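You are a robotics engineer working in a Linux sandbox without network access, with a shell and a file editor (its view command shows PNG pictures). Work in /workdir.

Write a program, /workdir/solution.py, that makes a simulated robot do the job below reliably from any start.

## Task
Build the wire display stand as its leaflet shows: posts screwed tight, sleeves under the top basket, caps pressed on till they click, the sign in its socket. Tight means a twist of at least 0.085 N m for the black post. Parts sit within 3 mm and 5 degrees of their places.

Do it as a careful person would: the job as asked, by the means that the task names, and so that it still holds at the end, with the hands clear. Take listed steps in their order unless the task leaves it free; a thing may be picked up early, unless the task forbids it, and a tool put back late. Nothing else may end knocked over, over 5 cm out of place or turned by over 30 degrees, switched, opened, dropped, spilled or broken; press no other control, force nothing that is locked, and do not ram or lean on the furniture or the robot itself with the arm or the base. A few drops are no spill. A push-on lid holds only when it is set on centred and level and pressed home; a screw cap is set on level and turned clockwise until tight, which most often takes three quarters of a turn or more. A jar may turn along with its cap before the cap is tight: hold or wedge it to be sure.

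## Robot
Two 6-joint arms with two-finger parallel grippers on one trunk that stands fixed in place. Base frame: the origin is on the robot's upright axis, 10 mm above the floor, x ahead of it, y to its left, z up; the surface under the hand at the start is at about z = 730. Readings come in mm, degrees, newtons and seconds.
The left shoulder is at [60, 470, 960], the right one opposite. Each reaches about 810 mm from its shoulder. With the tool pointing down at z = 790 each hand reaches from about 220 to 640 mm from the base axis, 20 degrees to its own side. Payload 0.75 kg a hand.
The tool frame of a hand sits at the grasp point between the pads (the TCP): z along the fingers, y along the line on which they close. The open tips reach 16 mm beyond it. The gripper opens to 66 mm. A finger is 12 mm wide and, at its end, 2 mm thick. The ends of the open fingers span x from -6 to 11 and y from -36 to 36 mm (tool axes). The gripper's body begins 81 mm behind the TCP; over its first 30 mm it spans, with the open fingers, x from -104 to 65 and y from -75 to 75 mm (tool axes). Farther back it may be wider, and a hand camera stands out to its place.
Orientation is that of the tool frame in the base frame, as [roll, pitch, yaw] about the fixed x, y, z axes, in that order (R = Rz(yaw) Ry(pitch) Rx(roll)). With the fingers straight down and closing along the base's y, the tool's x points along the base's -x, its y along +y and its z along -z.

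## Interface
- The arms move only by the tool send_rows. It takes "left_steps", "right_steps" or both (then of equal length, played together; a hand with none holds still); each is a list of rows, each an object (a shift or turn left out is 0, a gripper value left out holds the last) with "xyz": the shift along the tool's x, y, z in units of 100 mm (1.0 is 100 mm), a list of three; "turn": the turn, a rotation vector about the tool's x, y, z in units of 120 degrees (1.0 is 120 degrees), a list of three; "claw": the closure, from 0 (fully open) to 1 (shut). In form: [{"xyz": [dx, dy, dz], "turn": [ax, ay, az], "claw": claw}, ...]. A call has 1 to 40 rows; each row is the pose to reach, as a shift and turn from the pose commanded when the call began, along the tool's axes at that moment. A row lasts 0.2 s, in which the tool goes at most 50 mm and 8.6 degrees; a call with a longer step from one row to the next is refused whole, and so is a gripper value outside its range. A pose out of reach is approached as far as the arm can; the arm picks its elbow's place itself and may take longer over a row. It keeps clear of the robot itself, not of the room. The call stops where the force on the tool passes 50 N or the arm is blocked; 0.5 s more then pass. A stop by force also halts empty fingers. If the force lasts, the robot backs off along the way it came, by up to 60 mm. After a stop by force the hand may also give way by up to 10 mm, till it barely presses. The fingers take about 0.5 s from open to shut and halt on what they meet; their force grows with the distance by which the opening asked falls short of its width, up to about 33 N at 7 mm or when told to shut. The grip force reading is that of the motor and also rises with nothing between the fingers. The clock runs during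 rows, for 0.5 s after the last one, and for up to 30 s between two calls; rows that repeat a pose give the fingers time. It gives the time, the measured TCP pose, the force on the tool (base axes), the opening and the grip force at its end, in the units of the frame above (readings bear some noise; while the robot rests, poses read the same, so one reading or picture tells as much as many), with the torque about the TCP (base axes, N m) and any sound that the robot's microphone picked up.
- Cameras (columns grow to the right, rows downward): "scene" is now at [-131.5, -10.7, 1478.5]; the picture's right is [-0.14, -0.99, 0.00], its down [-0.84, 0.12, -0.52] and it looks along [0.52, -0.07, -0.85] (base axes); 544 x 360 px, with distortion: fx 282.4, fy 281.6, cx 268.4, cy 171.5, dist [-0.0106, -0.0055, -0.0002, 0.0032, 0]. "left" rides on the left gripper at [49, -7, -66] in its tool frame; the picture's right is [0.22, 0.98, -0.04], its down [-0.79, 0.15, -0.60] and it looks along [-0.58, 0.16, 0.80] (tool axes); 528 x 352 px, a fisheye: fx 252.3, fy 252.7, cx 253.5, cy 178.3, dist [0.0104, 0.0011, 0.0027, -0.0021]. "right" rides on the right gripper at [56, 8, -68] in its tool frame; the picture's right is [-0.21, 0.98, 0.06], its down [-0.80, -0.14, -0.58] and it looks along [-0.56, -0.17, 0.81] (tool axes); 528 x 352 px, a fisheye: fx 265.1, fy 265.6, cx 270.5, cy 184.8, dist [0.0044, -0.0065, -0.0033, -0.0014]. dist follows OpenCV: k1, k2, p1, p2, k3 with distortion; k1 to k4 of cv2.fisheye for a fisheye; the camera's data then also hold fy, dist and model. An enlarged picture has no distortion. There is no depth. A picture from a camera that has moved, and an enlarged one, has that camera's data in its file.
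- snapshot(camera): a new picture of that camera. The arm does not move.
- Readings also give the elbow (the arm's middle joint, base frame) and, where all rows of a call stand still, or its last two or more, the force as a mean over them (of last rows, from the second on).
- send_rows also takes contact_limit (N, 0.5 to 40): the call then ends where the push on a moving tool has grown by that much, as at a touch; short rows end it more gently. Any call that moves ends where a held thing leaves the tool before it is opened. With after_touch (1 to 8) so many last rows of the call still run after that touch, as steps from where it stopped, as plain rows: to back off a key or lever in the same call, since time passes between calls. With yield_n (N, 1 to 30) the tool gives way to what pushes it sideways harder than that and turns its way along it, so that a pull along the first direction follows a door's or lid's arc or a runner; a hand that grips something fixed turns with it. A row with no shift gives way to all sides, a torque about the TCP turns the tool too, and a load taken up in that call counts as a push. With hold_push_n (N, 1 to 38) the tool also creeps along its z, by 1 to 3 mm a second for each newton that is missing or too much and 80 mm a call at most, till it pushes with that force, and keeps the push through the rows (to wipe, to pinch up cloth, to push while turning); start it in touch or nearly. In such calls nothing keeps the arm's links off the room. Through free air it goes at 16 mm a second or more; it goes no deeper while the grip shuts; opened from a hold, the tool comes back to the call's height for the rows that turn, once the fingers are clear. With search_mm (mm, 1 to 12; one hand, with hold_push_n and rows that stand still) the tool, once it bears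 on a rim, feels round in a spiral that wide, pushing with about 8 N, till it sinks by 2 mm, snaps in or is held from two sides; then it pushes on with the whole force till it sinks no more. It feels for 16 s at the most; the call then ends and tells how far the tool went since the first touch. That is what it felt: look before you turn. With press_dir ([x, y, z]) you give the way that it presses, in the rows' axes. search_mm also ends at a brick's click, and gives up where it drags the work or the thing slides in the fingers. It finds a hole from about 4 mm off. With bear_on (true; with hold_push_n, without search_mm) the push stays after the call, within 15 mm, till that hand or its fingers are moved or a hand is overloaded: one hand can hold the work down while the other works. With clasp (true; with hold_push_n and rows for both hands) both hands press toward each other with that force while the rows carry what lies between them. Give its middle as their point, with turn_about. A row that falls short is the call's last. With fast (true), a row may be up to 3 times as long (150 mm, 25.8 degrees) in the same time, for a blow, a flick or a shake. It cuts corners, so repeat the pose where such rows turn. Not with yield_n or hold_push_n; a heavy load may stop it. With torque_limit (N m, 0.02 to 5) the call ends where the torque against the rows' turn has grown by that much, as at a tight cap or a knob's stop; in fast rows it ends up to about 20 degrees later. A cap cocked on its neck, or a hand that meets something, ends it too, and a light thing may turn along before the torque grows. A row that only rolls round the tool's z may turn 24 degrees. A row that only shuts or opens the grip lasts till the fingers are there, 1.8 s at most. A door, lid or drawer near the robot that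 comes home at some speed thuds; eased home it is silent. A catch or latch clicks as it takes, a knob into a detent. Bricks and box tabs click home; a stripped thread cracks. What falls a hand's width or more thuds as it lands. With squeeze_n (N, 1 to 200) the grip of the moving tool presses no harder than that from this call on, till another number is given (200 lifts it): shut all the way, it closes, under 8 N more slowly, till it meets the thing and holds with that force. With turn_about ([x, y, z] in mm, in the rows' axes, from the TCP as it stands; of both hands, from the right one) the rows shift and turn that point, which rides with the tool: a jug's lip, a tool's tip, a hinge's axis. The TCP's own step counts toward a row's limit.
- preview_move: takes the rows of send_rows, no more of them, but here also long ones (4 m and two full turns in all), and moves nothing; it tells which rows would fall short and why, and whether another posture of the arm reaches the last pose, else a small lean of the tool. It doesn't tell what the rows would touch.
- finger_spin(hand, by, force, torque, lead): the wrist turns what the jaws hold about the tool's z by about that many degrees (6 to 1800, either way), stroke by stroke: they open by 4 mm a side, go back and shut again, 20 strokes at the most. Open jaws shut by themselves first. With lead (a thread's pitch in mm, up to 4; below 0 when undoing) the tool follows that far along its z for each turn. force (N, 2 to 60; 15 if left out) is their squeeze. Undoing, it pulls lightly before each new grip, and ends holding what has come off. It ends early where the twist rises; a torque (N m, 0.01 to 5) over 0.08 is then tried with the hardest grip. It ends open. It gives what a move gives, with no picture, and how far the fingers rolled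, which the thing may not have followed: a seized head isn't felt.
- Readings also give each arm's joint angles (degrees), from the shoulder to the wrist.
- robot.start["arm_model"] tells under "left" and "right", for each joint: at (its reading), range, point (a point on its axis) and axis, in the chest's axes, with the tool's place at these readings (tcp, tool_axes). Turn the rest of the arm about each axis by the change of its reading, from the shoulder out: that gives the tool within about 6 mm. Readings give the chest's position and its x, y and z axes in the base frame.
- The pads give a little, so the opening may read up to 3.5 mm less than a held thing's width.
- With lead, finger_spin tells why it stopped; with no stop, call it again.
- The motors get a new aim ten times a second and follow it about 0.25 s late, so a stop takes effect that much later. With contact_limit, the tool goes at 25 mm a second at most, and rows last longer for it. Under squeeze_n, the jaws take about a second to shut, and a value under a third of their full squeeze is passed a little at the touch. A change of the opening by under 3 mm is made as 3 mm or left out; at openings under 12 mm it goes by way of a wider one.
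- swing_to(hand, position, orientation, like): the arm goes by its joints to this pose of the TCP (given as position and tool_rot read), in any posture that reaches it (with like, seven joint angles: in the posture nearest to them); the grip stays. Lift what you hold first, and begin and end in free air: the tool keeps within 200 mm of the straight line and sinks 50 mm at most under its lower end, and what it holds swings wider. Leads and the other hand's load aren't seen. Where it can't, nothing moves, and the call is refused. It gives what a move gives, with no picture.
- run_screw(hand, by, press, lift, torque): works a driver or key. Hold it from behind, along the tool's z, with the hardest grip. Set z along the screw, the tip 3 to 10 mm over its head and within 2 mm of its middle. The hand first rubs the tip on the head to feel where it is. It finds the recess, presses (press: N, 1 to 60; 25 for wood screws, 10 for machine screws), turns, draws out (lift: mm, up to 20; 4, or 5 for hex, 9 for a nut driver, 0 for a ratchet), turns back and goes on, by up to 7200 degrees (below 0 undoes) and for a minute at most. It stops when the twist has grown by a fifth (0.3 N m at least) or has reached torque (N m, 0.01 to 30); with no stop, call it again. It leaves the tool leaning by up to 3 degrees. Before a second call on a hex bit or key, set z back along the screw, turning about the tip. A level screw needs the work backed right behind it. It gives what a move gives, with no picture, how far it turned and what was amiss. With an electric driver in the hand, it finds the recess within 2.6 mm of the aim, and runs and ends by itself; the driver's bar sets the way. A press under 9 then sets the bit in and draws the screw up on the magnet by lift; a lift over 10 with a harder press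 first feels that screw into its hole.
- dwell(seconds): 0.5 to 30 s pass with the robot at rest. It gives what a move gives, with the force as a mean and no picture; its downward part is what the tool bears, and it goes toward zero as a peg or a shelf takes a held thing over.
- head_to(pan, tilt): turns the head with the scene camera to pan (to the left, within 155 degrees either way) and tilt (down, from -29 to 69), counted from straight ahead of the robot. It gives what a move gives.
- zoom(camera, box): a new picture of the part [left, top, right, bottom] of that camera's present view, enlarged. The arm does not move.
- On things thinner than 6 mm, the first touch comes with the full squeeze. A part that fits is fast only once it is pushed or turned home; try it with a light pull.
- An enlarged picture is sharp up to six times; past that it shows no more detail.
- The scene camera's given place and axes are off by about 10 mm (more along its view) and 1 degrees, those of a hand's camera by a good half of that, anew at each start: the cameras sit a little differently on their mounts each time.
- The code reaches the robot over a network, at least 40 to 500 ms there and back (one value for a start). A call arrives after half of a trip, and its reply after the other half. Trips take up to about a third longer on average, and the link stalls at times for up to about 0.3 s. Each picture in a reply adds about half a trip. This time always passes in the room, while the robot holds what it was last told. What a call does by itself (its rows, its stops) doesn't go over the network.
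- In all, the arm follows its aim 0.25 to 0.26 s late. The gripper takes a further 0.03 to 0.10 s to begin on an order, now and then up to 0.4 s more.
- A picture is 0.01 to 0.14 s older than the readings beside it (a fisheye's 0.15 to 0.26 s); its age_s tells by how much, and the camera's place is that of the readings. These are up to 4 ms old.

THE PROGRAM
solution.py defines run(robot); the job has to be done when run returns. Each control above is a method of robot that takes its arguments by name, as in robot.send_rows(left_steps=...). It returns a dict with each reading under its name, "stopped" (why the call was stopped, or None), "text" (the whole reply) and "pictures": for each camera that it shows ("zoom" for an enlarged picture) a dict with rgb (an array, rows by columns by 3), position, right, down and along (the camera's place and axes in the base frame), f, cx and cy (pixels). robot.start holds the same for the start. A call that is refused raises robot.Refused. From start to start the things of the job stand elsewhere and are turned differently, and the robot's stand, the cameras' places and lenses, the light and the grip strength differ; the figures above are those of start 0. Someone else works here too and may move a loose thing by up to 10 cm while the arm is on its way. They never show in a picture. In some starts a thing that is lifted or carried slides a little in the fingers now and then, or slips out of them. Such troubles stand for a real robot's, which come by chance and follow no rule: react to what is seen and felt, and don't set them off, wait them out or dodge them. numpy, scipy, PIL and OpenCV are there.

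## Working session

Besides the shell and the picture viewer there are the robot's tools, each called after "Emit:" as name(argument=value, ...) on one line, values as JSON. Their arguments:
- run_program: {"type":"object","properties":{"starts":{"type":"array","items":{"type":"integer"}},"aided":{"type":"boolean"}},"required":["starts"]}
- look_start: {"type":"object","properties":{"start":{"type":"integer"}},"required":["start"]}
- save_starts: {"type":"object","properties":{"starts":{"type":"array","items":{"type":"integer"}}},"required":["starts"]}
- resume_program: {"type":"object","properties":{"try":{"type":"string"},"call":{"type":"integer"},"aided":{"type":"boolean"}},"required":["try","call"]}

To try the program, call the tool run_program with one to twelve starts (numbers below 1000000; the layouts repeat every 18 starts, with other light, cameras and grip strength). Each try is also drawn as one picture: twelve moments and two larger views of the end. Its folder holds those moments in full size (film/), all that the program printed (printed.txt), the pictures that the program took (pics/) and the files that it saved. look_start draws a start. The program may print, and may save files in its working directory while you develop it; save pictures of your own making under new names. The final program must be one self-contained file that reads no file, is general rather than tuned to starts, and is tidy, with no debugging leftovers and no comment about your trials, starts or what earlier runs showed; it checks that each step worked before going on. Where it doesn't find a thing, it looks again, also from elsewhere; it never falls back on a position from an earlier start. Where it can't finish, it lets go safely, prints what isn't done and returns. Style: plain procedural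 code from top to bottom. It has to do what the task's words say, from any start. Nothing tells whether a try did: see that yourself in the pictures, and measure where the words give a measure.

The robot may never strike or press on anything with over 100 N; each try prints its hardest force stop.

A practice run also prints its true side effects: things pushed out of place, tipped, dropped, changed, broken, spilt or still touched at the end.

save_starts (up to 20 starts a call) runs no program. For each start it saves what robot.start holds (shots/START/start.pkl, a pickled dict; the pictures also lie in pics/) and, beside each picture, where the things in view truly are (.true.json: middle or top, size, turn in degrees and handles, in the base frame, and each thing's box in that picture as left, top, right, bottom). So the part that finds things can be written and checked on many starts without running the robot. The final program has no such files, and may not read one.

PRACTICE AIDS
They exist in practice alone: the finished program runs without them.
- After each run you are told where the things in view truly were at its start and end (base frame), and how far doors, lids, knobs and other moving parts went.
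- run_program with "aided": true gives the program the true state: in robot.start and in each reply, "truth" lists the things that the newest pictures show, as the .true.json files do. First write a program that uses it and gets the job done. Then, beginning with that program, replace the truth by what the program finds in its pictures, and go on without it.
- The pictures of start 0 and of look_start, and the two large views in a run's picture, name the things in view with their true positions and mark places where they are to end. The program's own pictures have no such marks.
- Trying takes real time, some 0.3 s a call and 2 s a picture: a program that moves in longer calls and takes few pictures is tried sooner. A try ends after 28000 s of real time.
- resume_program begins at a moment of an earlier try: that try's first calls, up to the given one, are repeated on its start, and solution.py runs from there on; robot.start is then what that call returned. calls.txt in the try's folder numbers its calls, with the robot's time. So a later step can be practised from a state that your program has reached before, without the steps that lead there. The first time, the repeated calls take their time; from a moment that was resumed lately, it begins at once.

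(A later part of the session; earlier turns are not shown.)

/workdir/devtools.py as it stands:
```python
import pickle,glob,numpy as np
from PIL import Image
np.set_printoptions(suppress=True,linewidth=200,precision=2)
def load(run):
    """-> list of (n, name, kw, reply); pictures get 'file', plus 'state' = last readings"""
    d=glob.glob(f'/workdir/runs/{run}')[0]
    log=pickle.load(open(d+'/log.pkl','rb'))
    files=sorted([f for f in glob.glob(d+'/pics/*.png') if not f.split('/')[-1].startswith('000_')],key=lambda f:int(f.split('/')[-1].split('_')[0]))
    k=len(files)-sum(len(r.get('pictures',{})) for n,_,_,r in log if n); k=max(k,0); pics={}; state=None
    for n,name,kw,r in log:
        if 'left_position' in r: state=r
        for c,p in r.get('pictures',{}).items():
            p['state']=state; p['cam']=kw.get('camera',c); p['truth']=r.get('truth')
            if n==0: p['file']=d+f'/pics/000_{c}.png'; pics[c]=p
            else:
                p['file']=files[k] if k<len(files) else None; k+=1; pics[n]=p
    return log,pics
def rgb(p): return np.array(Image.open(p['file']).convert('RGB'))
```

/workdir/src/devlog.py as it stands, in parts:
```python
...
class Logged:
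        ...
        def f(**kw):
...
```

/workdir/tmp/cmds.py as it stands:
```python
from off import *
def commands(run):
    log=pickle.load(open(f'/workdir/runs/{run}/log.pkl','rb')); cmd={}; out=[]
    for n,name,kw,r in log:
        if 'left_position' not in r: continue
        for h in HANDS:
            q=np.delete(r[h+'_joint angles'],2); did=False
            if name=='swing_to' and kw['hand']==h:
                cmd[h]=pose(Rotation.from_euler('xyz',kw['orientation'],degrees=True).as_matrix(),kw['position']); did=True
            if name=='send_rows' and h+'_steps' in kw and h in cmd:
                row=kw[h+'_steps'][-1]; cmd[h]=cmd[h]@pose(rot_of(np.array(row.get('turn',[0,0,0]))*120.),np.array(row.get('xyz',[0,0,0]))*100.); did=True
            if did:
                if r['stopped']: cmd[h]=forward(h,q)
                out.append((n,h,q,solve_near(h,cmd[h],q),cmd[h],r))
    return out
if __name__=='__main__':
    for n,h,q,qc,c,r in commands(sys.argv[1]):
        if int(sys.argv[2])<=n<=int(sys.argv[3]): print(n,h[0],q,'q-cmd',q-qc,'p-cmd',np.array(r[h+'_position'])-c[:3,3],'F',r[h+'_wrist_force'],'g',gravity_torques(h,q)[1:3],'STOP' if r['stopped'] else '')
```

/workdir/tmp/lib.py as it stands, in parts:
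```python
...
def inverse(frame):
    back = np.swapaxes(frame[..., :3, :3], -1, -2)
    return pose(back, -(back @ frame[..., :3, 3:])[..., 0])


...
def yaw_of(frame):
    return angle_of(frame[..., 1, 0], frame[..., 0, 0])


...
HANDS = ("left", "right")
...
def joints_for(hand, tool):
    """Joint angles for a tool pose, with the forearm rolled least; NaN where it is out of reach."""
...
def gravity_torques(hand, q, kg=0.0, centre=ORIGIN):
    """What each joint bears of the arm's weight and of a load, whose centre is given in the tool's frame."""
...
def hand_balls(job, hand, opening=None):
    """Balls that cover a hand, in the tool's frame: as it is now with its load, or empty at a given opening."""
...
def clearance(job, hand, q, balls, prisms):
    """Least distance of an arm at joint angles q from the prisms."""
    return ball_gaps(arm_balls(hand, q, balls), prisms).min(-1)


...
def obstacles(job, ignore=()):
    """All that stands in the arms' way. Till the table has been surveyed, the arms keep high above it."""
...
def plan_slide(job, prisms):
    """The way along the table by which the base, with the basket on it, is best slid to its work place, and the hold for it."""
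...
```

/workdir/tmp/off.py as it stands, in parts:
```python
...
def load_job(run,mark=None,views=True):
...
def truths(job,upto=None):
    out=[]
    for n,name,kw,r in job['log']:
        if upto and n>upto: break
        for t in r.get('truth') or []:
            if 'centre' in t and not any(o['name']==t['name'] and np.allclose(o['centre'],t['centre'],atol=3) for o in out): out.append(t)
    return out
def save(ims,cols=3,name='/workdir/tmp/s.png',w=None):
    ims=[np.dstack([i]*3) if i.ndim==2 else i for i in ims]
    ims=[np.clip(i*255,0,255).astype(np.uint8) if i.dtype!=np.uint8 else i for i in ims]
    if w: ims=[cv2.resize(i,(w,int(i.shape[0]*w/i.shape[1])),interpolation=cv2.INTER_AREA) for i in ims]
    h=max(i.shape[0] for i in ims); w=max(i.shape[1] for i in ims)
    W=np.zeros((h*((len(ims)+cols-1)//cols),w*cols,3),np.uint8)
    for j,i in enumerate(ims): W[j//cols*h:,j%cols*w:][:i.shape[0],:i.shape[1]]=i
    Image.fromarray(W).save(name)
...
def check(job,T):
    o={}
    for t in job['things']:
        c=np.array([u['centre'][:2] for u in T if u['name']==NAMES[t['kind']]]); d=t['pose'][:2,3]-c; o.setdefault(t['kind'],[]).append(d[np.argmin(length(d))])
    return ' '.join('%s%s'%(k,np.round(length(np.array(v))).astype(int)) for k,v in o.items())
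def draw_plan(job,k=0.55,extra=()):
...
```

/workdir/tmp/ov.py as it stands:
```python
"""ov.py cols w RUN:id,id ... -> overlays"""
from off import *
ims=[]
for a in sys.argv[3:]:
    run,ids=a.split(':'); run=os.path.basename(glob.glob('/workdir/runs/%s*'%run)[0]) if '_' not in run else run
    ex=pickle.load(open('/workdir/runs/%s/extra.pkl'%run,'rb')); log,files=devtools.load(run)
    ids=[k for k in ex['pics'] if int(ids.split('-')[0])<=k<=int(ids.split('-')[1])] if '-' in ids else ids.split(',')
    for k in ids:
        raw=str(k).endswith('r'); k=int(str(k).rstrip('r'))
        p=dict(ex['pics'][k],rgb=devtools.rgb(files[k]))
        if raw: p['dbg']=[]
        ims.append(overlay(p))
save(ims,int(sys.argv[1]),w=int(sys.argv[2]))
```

View /workdir/tmp/s.png

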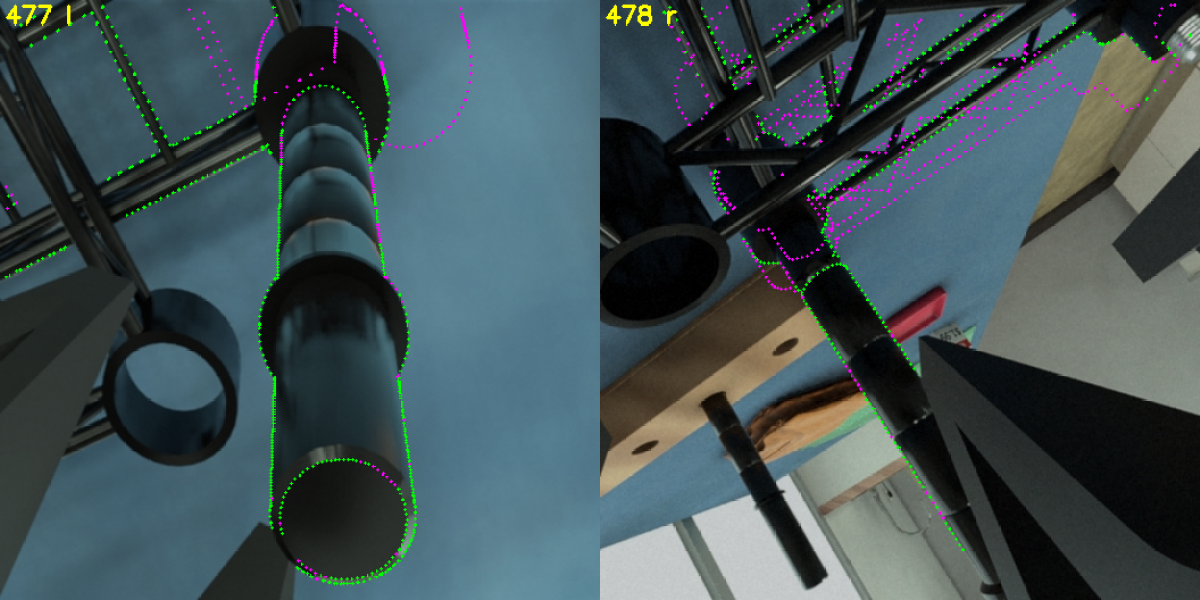

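```bash
cd /workdir/tmp; cat > v6.py <<'E'
from cmds import *
print(gravity_torques('right',np.array([ 37.74,61.76,43.48,51.98,58.64,-53.65])))
for st in sys.argv[1:]:
  C=commands(st)
  for h in HANDS:
    D=[]; last=None
    for n,hh,q,qc,c,r in C:
        if hh!=h: continue
        if last is not None and not r['stopped'] and (r[h+'_width']>12) and abs(q[4])>25: D.append((q-qc,q-last,gravity_torques(h,q),np.abs(q-last).max()*np.ones(6)))
        last=q
    D=np.array(D); o=[]
    for j in range(5):
        s=np.array([0,.155,.125,.75,.42])[j]; g=D[:,2,j]
        fm=[0.11+0*g,0.34+0.068*abs(g),0.3+0.055*abs(g),0.12+0*g,0.22+0*g][j]
        t=[]
        for m in ((abs(D[:,1,j])>0.25)&(D[:,3,j]>12),(abs(D[:,1,j])>0.25)&(D[:,3,j]<12)):
            if m.sum()<6: t.append('      -     '); continue
            A=np.c_[np.ones(m.sum()),-np.sign(D[m,1,j])*fm[m]]; y=D[m,0,j]-s*g[m]; x=np.linalg.lstsq(A,y,rcond=None)[0]
            t.append('%+.1f %.1f ±%.2f'%(*x,np.median(abs(A@x-y))*1.48))
        o.append(t)
    for k in (0,1): print(st[-2:],h[0],'big  ' if k==0 else 'small',' | '.join(t[k] for t in o))
E
python v6.py 041_start{39,40,41,43,45}
```

```text
[ 0.    9.6   3.66 -0.46  0.1   0.04]
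39 l big   +0.0 0.9 ±0.15 | +0.0 1.0 ±0.11 | -0.1 1.0 ±0.19 | -0.0 1.0 ±0.21 | +0.0 0.8 ±0.18
39 l small       -      | -0.2 0.7 ±0.23 | +0.0 0.8 ±0.28 | +0.1 -0.4 ±0.33 | -0.0 0.7 ±0.34
39 r big   +0.0 -0.1 ±0.15 | -0.0 0.9 ±0.17 | -0.0 0.8 ±0.21 | +0.0 1.8 ±0.18 | +0.0 0.8 ±0.21
39 r small +0.1 0.2 ±0.09 | +0.0 1.0 ±0.17 | -0.1 0.6 ±0.40 | -0.1 0.3 ±0.31 | +0.1 0.6 ±0.31
40 l big   -0.0 0.7 ±0.13 | +0.0 0.9 ±0.14 | -0.1 0.8 ±0.23 | -0.0 2.2 ±0.13 | +0.1 0.9 ±0.21
40 l small       -      | -0.0 0.9 ±0.04 | +0.1 0.3 ±0.40 |       -      | +0.0 0.7 ±0.52
40 r big   +0.0 -0.3 ±0.14 | +0.0 1.0 ±0.09 | -0.0 0.9 ±0.18 | -0.1 1.3 ±0.15 | +0.0 1.2 ±0.18
40 r small       -      |       -      |       -      |       -      |       -     
41 l big   +0.1 -0.5 ±0.30 | +0.1 1.0 ±0.15 | +0.0 0.8 ±0.31 | -0.0 1.5 ±0.17 | +0.0 0.8 ±0.29
41 l small -0.0 -0.0 ±0.21 | -0.2 0.8 ±0.34 | +0.1 0.9 ±0.39 | -0.1 0.9 ±0.34 | -0.1 1.1 ±0.25
41 r big   +0.0 0.5 ±0.16 | +0.0 1.0 ±0.12 | -0.0 0.9 ±0.27 | -0.0 1.7 ±0.15 | +0.1 0.9 ±0.24
41 r small +0.0 0.5 ±0.17 | -0.0 1.0 ±0.16 | -0.0 0.8 ±0.21 | -0.0 0.8 ±0.18 | +0.0 0.6 ±0.38
43 l big   +0.0 0.2 ±0.11 | +0.0 1.0 ±0.13 | -0.0 0.8 ±0.21 | -0.0 1.4 ±0.23 | +0.0 0.6 ±0.24
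43 l small -0.0 -0.2 ±0.08 | -0.1 0.9 ±0.21 | +0.0 0.5 ±0.57 | -0.0 0.1 ±0.18 | -0.0 0.4 ±0.36
43 r big   +0.0 0.3 ±0.21 | -0.0 0.9 ±0.17 | -0.1 0.9 ±0.25 | -0.0 1.8 ±0.17 | +0.1 0.9 ±0.31
43 r small +0.1 -0.5 ±0.21 | -0.1 0.9 ±0.25 | -0.2 0.2 ±0.55 | +0.0 0.0 ±0.27 | +0.0 0.1 ±0.42
45 l big   +0.0 0.4 ±0.11 | -0.1 0.9 ±0.22 | -0.0 0.9 ±0.27 | +0.0 1.3 ±0.17 | +0.0 1.0 ±0.27
45 l small -0.0 0.3 ±0.09 | -0.0 1.0 ±0.21 | +0.1 0.7 ±0.34 | +0.0 0.1 ±0.16 | -0.0 0.6 ±0.28
45 r big   +0.0 0.1 ±0.21 | -0.1 0.9 ±0.25 | +0.0 0.7 ±0.38 | -0.0 1.9 ±0.17 | +0.0 0.8 ±0.20
45 r small +0.0 1.6 ±0.48 | -0.3 1.1 ±0.44 | -0.1 0.5 ±0.60 | -0.0 0.1 ±0.14 | +0.0 -0.0 ±0.33
```

```bash
cd /workdir/tmp; cat > v7.py <<'E'
from cmds import *
for n,h,q,qc,c,r in commands(sys.argv[1]):
    if int(sys.argv[2])<=n<=int(sys.argv[3]): print(n,h[0],q[[0,1,2,4]],'cmd',qc[[0,1,2,4]],'q-cmd',(q-qc)[[0,1,2,4]],'F',r[h+'_wrist_force'])
E
python v7.py 041_start40 174 182; python v7.py 041_start43 1040 1075
```

```text
174 l [28.4 61.9 38.1 67.5] cmd [28.47 61.33 37.67 67.22] q-cmd [-0.07  0.57  0.43  0.28] F [-6.5, 4.2, 2.0]
177 l [28.4 64.1 39.  64.7] cmd [28.48 63.36 38.65 64.02] q-cmd [-0.08  0.74  0.35  0.68] F [-11.7, 6.1, 2.2]
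178 l [28.6 64.  37.7 64.9] cmd [28.66 62.55 37.3  64.52] q-cmd [-0.06  1.45  0.4   0.38] F [-1.6, 0.7, -1.6]
179 l [28.6 64.1 39.2 64.3] cmd [28.44 63.58 38.22 64.58] q-cmd [ 0.16  0.52  0.98 -0.28] F [-11.8, 6.9, 1.2]
180 l [28.6 63.9 38.6 64.3] cmd [28.41 61.39 37.77 64.24] q-cmd [0.19 2.51 0.83 0.06] F [4.1, -1.3, -5.0]
181 l [28.5 64.  39.6 64. ] cmd [28.39 62.36 38.71 64.21] q-cmd [ 0.11  1.64  0.89 -0.21] F [14.4, -7.8, -3.3]
182 l [28.5 63.6 38.6 64.4] cmd [28.37 61.18 38.02 64.04] q-cmd [0.13 2.42 0.58 0.36] F [1.8, -1.6, -5.0]
1043 r [56.2 51.3 38.4 47.7] cmd [56.06 48.43 39.16 46.83] q-cmd [ 0.14  2.87 -0.76  0.87] F [13.3, 18.6, 1.5]
1044 r [56.  51.3 38.3 48.4] cmd [55.79 48.49 38.09 48.03] q-cmd [0.21 2.81 0.21 0.37] F [1.0, 1.5, -3.9]
1045 r [56.  51.3 36.9 48.8] cmd [56.27 49.65 36.91 47.9 ] q-cmd [-0.27  1.65 -0.01  0.9 ] F [-5.4, -7.1, -2.3]
1046 r [56.  50.7 39.8 46.6] cmd [56.33 48.14 39.76 46.36] q-cmd [-0.33  2.56  0.04  0.24] F [12.1, 17.9, 0.8]
1047 r [56.1 50.2 40.  46.4] cmd [56.34 47.92 39.59 46.21] q-cmd [-0.24  2.28  0.41  0.19] F [12.5, 17.7, 0.6]
1048 r [56.1 50.1 41.5 45.3] cmd [56.36 50.06 39.8  46.  ] q-cmd [-0.26  0.04  1.7  -0.7 ] F [7.2, 10.0, 4.9]
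1049 r [56.1 50.1 41.6 44.8] cmd [56.09 48.76 40.03 45.17] q-cmd [ 0.01  1.34  1.57 -0.37] F [9.0, 12.6, 1.2]
1050 r [56.1 49.6 41.7 45. ] cmd [56.1  47.45 40.89 44.91] q-cmd [0.   2.15 0.81 0.09] F [11.3, 16.4, 0.1]
1051 r [56.1 49.9 41.7 44.5] cmd [56.1  49.61 40.97 44.56] q-cmd [ 0.    0.29  0.73 -0.06] F [-4.8, -8.9, 0.4]
1052 r [56.1 50.6 41.2 44.9] cmd [56.15 50.25 40.96 44.65] q-cmd [-0.05  0.35  0.24  0.25] F [0.3, 0.4, 3.1]
1056 r [56.1 50.8 41.2 44.9] cmd [56.15 50.25 40.96 44.65] q-cmd [-0.05  0.55  0.24  0.25] F [-4.1, -5.5, 0.2]
1057 r [56.1 51.4 32.6 52.8] cmd [56.11 51.08 31.29 53.17] q-cmd [-0.01  0.32  1.31 -0.37] F [-10.1, -15.5, -3.7]
1061 r [54.4  8.5 91.1 73.4] cmd [54.19  6.98 90.9  73.88] q-cmd [ 0.21  1.52  0.2  -0.48] F [5.3, 8.3, 0.3]
1062 r [ 29.2 -29.7 129.8  56.9] cmd [ 29.09 -30.62 130.03  56.39] q-cmd [ 0.11  0.92 -0.23  0.51] F [4.3, 3.0, 3.8]
1064 l [42.  37.1 44.5 97.9] cmd [42.13 36.83 43.43 98.11] q-cmd [-0.13  0.27  1.07 -0.21] F [-10.3, 9.9, -4.8]
1067 l [42.  37.3 44.  97.9] cmd [42.13 36.83 43.42 98.12] q-cmd [-0.13  0.47  0.58 -0.22] F [-0.2, 1.7, 0.7]
1068 l [42.3 36.  54.  89.2] cmd [42.48 33.86 54.34 88.55] q-cmd [-0.18  2.14 -0.34  0.65] F [11.0, -9.4, 2.1]
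1069 l [42.5 36.  54.6 88.5] cmd [42.57 35.92 53.7  89.  ] q-cmd [-0.07  0.08  0.9  -0.5 ] F [1.7, -1.7, 2.5]
1070 l [42.4 35.9 55.1 88.1] cmd [42.32 34.93 55.27 87.65] q-cmd [ 0.08  0.97 -0.17  0.45] F [7.8, -7.0, 9.0]
1071 l [42.5 36.2 54.7 88.5] cmd [42.44 36.18 55.01 88.14] q-cmd [ 0.06  0.02 -0.31  0.36] F [-7.8, 7.0, 6.0]
1072 l [42.5 36.  55.1 88.2] cmd [42.44 36.53 55.3  88.1 ] q-cmd [ 0.06 -0.53 -0.2   0.1 ] F [-3.2, 1.1, 10.1]
1073 l [42.4 35.8 55.4 87.9] cmd [42.32 34.93 55.27 87.65] q-cmd [0.08 0.87 0.13 0.25] F [1.9, -2.8, 6.1]
1074 l [42.5 36.7 43.4 99. ] cmd [42.47 36.89 41.62 99.67] q-cmd [ 0.03 -0.19  1.78 -0.67] F [-10.9, 10.3, -5.0]
1075 l [42.5 36.8 43.3 99.1] cmd [42.47 36.89 41.62 99.68] q-cmd [ 0.03 -0.09  1.68 -0.58] F [5.4, -5.3, 2.6]
```

```bash
cd /workdir/tmp; cat > v8.py <<'E'
from off import *
job=load_job('041_start60','clear',False)
base,basket=job['base'],job['basket']; P=obstacles(job,[base,basket]); plan=plan_slide(job,P); print(plan['cost'],job['work'][:2,3],yaw_of(job['work']))
held=inverse(plan['tool'])@base['pose']
print([int(clearance(job,'left',joints_for('left',f@inverse(held)),hand_balls(job,'left',4),P)) for f in plan['path']])
print(check(job,truths(job,177)))
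a=draw_plan(job,0.8,[('basket',f,(0,160,160)) for f in plan['path'][::5]])
p=job['pic'](max(k for k,p in job['ex']['pics'].items() if p.get('model')))
save([a,p['rgb']],2)
E
python v8.py; cd ..; grep -v '  fit' runs/041_start45/notes.txt | tail -24 | cut -c1-150;  grep -v '  fit' runs/041_start43/notes.txt | grep -n 'thud\|fetch\|clear \|lay out\|slid\|heard\|screwed' | cut -c1-150; tail -9 runs/041_start43/notes.txt | cut -c1-150
```

```text
2.687579597977853 [420.  62.] -110.0
[18, 14, 11, 9, 8, 7, 7, 8, 10, 12, 13, 15, 18, 20, 23, 27, 28, 28, 28, 28, 28]
base[8] basket[6] sign[6] post[ 8  9  8 10] sleeve[2 7 2 2] cap[5 4 2 9]
647 seen [ 1.06 -0.12 -5.03] [-0.71  0.62  0.3 ]
648 down [ 1.35 -0.34 -0.53] [-0.9 -1.3  4.6]
653 placed sleeve [ 1.57 -0.56  0.14]
653 MARK on-sleeve0
653 MARK sleeve0
653 fetch sleeve 3 right 0.34 8.00
665 close in sleeve [1.14 0.27 0.1 ]
666 grip right sleeve 19.20 [-1.12  0.    0.06]
667 MARK has-sleeve3
691 probe sleeve 0 [-0.21  1.06  3.69] [-2.48  1.26  0.41] [ -3.9 -10.    7.9]
700 probe sleeve 1 [ 0.15 -0.16  2.68] [-2.9   0.23  0.2 ] [-3.3 -8.4  9.1]
714 probe sleeve 2 [ 0.25 -0.62  3.1 ] [-2.83  0.48  0.18] [-3.1 -6.9  9. ]
722 probe sleeve 3 [0.45 1.03 3.53] [-2.42  1.69  0.14] [-4.2 -9.9  7.9]
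731 probe sleeve 4 [-1.   -0.17  3.19] [-4.98  1.04  0.25] [-3.6 -9.5  8.9]
738 probe sleeve 5 [ 1.52 -1.42  2.22] [-1.44 -0.48  0.18] [-4.6 -7.5  7.3]
745 probe sleeve 6 [-0.71  1.57  3.96] [-3.91  3.19  0.38] [-3.7 -8.8  7.5]
759 probe sleeve 7 [-1.6  -1.69  3.66] [-5.15 -0.75  0.3 ] [ -5.4 -10.3   9.5]
768 probe sleeve 8 [2.27 0.55 2.38] [-1.47  1.81  0.  ] [-3.8 -8.3  8.5]
775 probe sleeve 9 [-2.29  1.11  1.57] [-3.71  1.69  0.54] [-4.2 -6.4  7.5]
786 probe sleeve 10 [ 1.35 -2.74  4.48] [-1.06 -1.47 -0.11] [-3.3 -7.7  7. ]
800 probe sleeve 11 [0.58 3.26 1.96] [-1.34  3.85  0.2 ] [-1.9 -5.3 10.7]
814 probe sleeve 12 [-2.37 -0.9   3.52] [-5.67 -0.53  0.05] [ -4.5 -11.3   7.9]
824 probe sleeve 13 [ 2.97 -0.88  2.87] [ 0.37 -0.51 -0.01] [-1.9 -7.3  8.5]
<lambda>:2268 > fit_part:2237 > insert:2018 <run_path>.Trouble: the sleeve does not go onto its seat
18:173 slid [-4.51 -0.08  1.43 -0.27  0.33  0.04] [15.47  2.69  0.25 -0.08  0.12  3.62]
23:192 fetch post 0 left 2.39 32.00
44:335 screwed [ True  True] [0.32 0.39 0.13]
46:335 fetch post 3 left 0.57 20.00
60:427 screwed [ True  True] [ 2.19 -0.03  0.38]
62:427 fetch post 1 left 0.25 8.00
77:533 screwed [ True  True] [0.28 0.59 0.07]
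79:533 fetch post 2 left 0.16 8.00
93:626 screwed [ True  True] [0.6  0.59 0.24]
95:626 fetch sleeve 0 right 3.11 8.00
106:670 fetch sleeve 3 right 1.31 4.00
116:712 fetch sleeve 1 right 6.33 48.00
126:754 fetch sleeve 2 right 2.18 32.00
137:816 fetch basket 0 left 0.96 3.63
149:872 fetch cap 0 right 0.81 0.00
158:932 heard: snap
162:937 fetch cap 3 right 3.79 28.00
172:991 heard: snap
176:996 fetch cap 1 right 4.39 44.00
187:1072 heard: snap
191:1077 fetch cap 2 right 2.82 32.00
1090 grip right cap 19.10 [ 0.42 -0.   -0.43]
1091 MARK has-cap2
1093   fit 1093 cap 1.00 182 [-0.05 -0.44 -0.01] [-0.4   0.5  -0.37]
1096 refused it found no way there; nothing moved
1104   fit 1103 cap 0.19 28 [ 0.76 -0.38  0.12] [  7.13  -4.24 -11.53]
1104   fit 1103 base 0.64 371 [ 0.11 -0.1  -0.29] [-1.34  0.75  0.42]
1104   fit 1104 cap 0.03 0 [ 0.28 -0.01 -0.08] [-0.7   1.71 -2.41]
1104   fit 1104 base 0.60 1010 [-0.09  0.48 -0.18] [-0.9  -1.07 -1.1 ]
<lambda>:2268 > fit_part:2237 > insert:2009 > see:1987 <run_path>.Trouble: the cap or the stand is not to be seen where it should be
```

View /workdir/tmp/s.png

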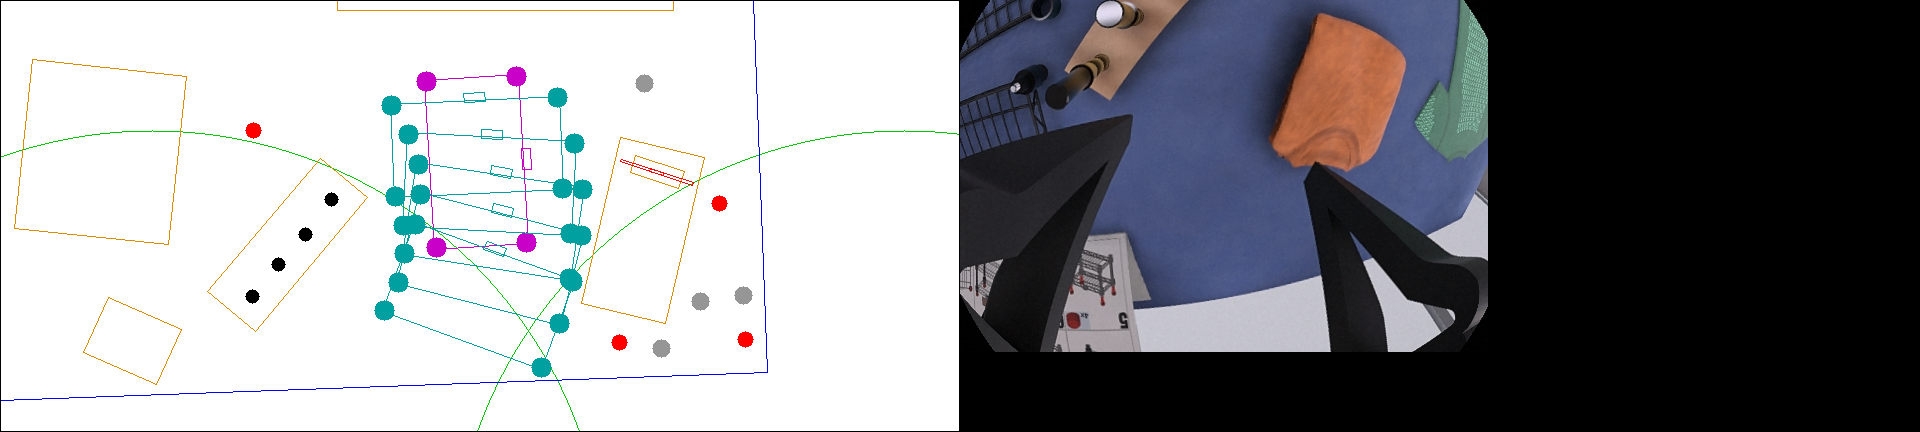

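```bash
cd /workdir/tmp; sed -n '/has-sleeve3/,$p' ../runs/041_start45/notes.txt | head -22 | cut -c1-120; python - <<'E'
from off import *
job=load_job('041_start45','has-sleeve3',False)
for n,name,kw,r in job['log']:
    if 676<n<735 and name=='zoom': print(n,[(t['name'][:7],t['centre']) for t in r['truth'] if 'centre' in t and abs(t['centre'][0]-292)<15 and abs(t['centre'][1]+30)<15])
job=load_job('041_start43',None,False); last=None
for n,name,kw,r in job['log']:
    for t in r.get('truth') or []:
        if t['name']=='price sign' and t['centre']!=last: last=t['centre']; print(n,last)
E
python ov.py 4 480 041_start45:680-686 041_start43:1103,1104
```

```text
667 MARK has-sleeve3
669   fit 669 sleeve 0.95 169 [ 0.02 -0.03  0.02] [-0.34  0.31  0.75]
677   fit 676 sleeve 1.00 58 [-0.02  0.01  0.  ] [-0.31  0.08  0.35]
677   fit 676 base 0.80 554 [-0.04 -0.04  0.03] [ 0.6  -0.4  -0.29]
677   fit 677 sleeve 1.00 33 [-0.03 -0.3  -0.01] [-0.12  0.14  0.36]
677   fit 677 base 0.77 124 [0.09 0.05 0.05] [ 0.55  0.22 -0.19]
681   fit 680 sleeve 1.00 120 [-0.09  0.11 -0.02] [-0.11  0.    0.06]
681   fit 680 base 0.75 375 [0.   0.01 0.02] [-0.32 -0.09  0.28]
681   fit 681 sleeve 0.76 74 [-0.24 -0.04  0.01] [ 0.29 -0.19  0.19]
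681   fit 681 base 0.69 107 [ 0.13 -0.02  0.01] [ 0.7   0.75 -0.24]
691 probe sleeve 0 [-0.21  1.06  3.69] [-2.48  1.26  0.41] [ -3.9 -10.    7.9]
695   fit 694 sleeve 0.99 117 [-0.02  0.07  0.02] [-0.07  0.    0.05]
695   fit 694 base 0.74 346 [ 0.   -0.06 -0.01] [ 0.75 -0.08 -0.01]
695   fit 695 sleeve 0.76 72 [-0.06 -0.19  0.  ] [ 0.86 -0.1   0.01]
695   fit 695 base 0.65 95 [0.11 0.   0.  ] [ 0.53  0.49 -0.22]
700 probe sleeve 1 [ 0.15 -0.16  2.68] [-2.9   0.23  0.2 ] [-3.3 -8.4  9.1]
704   fit 703 sleeve 1.00 112 [-0.04  0.03 -0.03] [-0.07 -0.    0.08]
704   fit 703 base 0.74 351 [ 0.02 -0.04  0.02] [0.18 0.17 0.04]
704   fit 704 sleeve 0.78 74 [-0.03 -0.21  0.  ] [0.57 0.01 0.16]
704   fit 704 base 0.77 94 [0.13 0.02 0.01] [ 0.26  0.68 -0.22]
714 probe sleeve 2 [ 0.25 -0.62  3.1 ] [-2.83  0.48  0.18] [-3.1 -6.9  9. ]
718   fit 717 sleeve 0.99 112 [-0.05  0.06 -0.02] [-0.07 -0.01  0.05]
677 [('tapered', [291.0, -29.0, 1020.0]), ('black p', [292.0, -30.0, 873.0])]
680 [('tapered', [292.0, -29.0, 972.0]), ('black p', [292.0, -30.0, 873.0])]
681 [('tapered', [292.0, -29.0, 972.0]), ('black p', [292.0, -30.0, 873.0])]
694 [('tapered', [293.0, -29.0, 967.0]), ('black p', [292.0, -30.0, 873.0])]
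695 [('tapered', [293.0, -29.0, 967.0]), ('black p', [292.0, -30.0, 873.0])]
703 [('tapered', [293.0, -27.0, 964.0]), ('black p', [292.0, -30.0, 873.0])]
704 [('tapered', [293.0, -27.0, 964.0]), ('black p', [292.0, -30.0, 873.0])]
717 [('tapered', [293.0, -29.0, 963.0]), ('black p', [292.0, -30.0, 873.0])]
718 [('tapered', [293.0, -29.0, 963.0]), ('black p', [292.0, -30.0, 873.0])]
725 [('tapered', [295.0, -29.0, 964.0]), ('black p', [292.0, -30.0, 873.0])]
726 [('tapered', [295.0, -29.0, 964.0]), ('black p', [292.0, -30.0, 873.0])]
734 [('tapered', [294.0, -27.0, 962.0]), ('black p', [292.0, -30.0, 873.0])]
0 [539.0, -153.0, 785.0]
1089 [546.0, -154.0, 768.0]
1090 [606.0, -150.0, 750.0]
```

View /workdir/tmp/s.png

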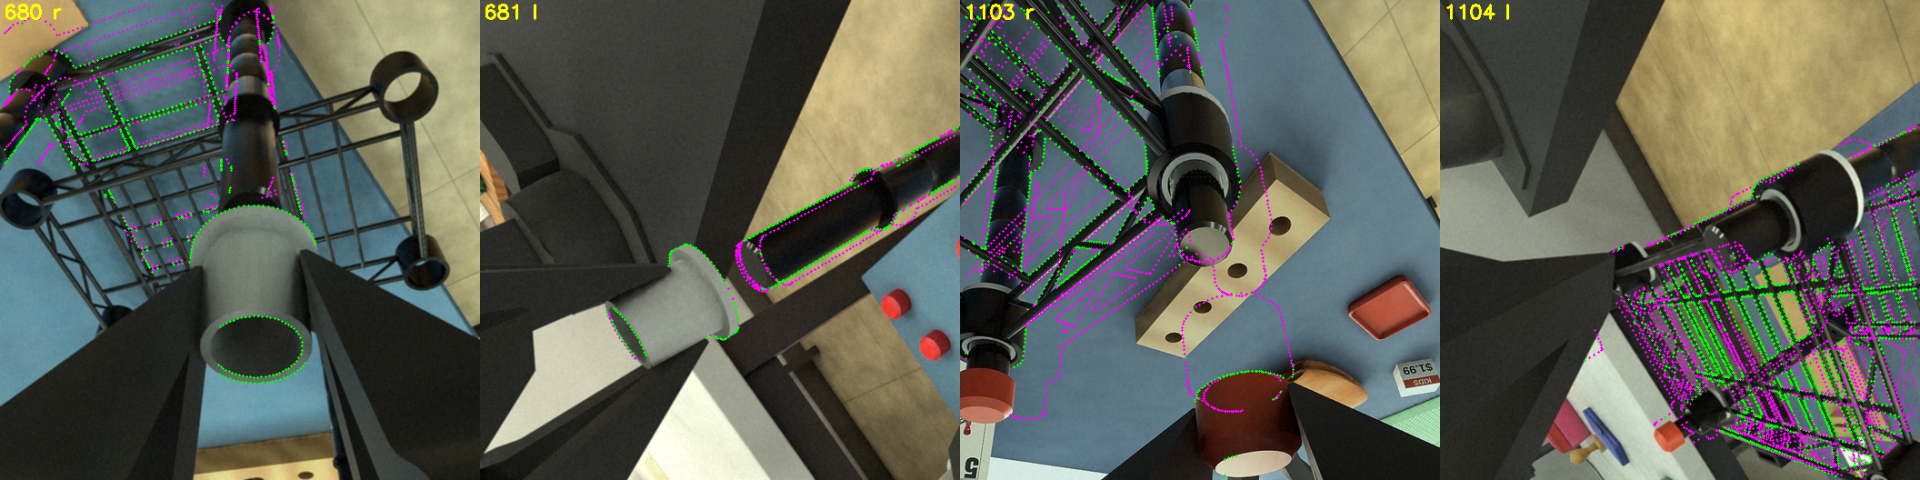

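```bash
cd /workdir; wc -l src/*.py exp/main.py
```

```text
   213 src/calib.py
    55 src/devlog.py
   190 src/kin.py
   200 src/motion.py
   277 src/plan.py
   109 src/shapes.py
   434 src/skills.py
   111 src/space.py
    17 src/start.py
   120 src/steps.py
   189 src/survey.py
   348 src/vis.py
    53 src/world.py
    25 exp/main.py
  2341 total
```

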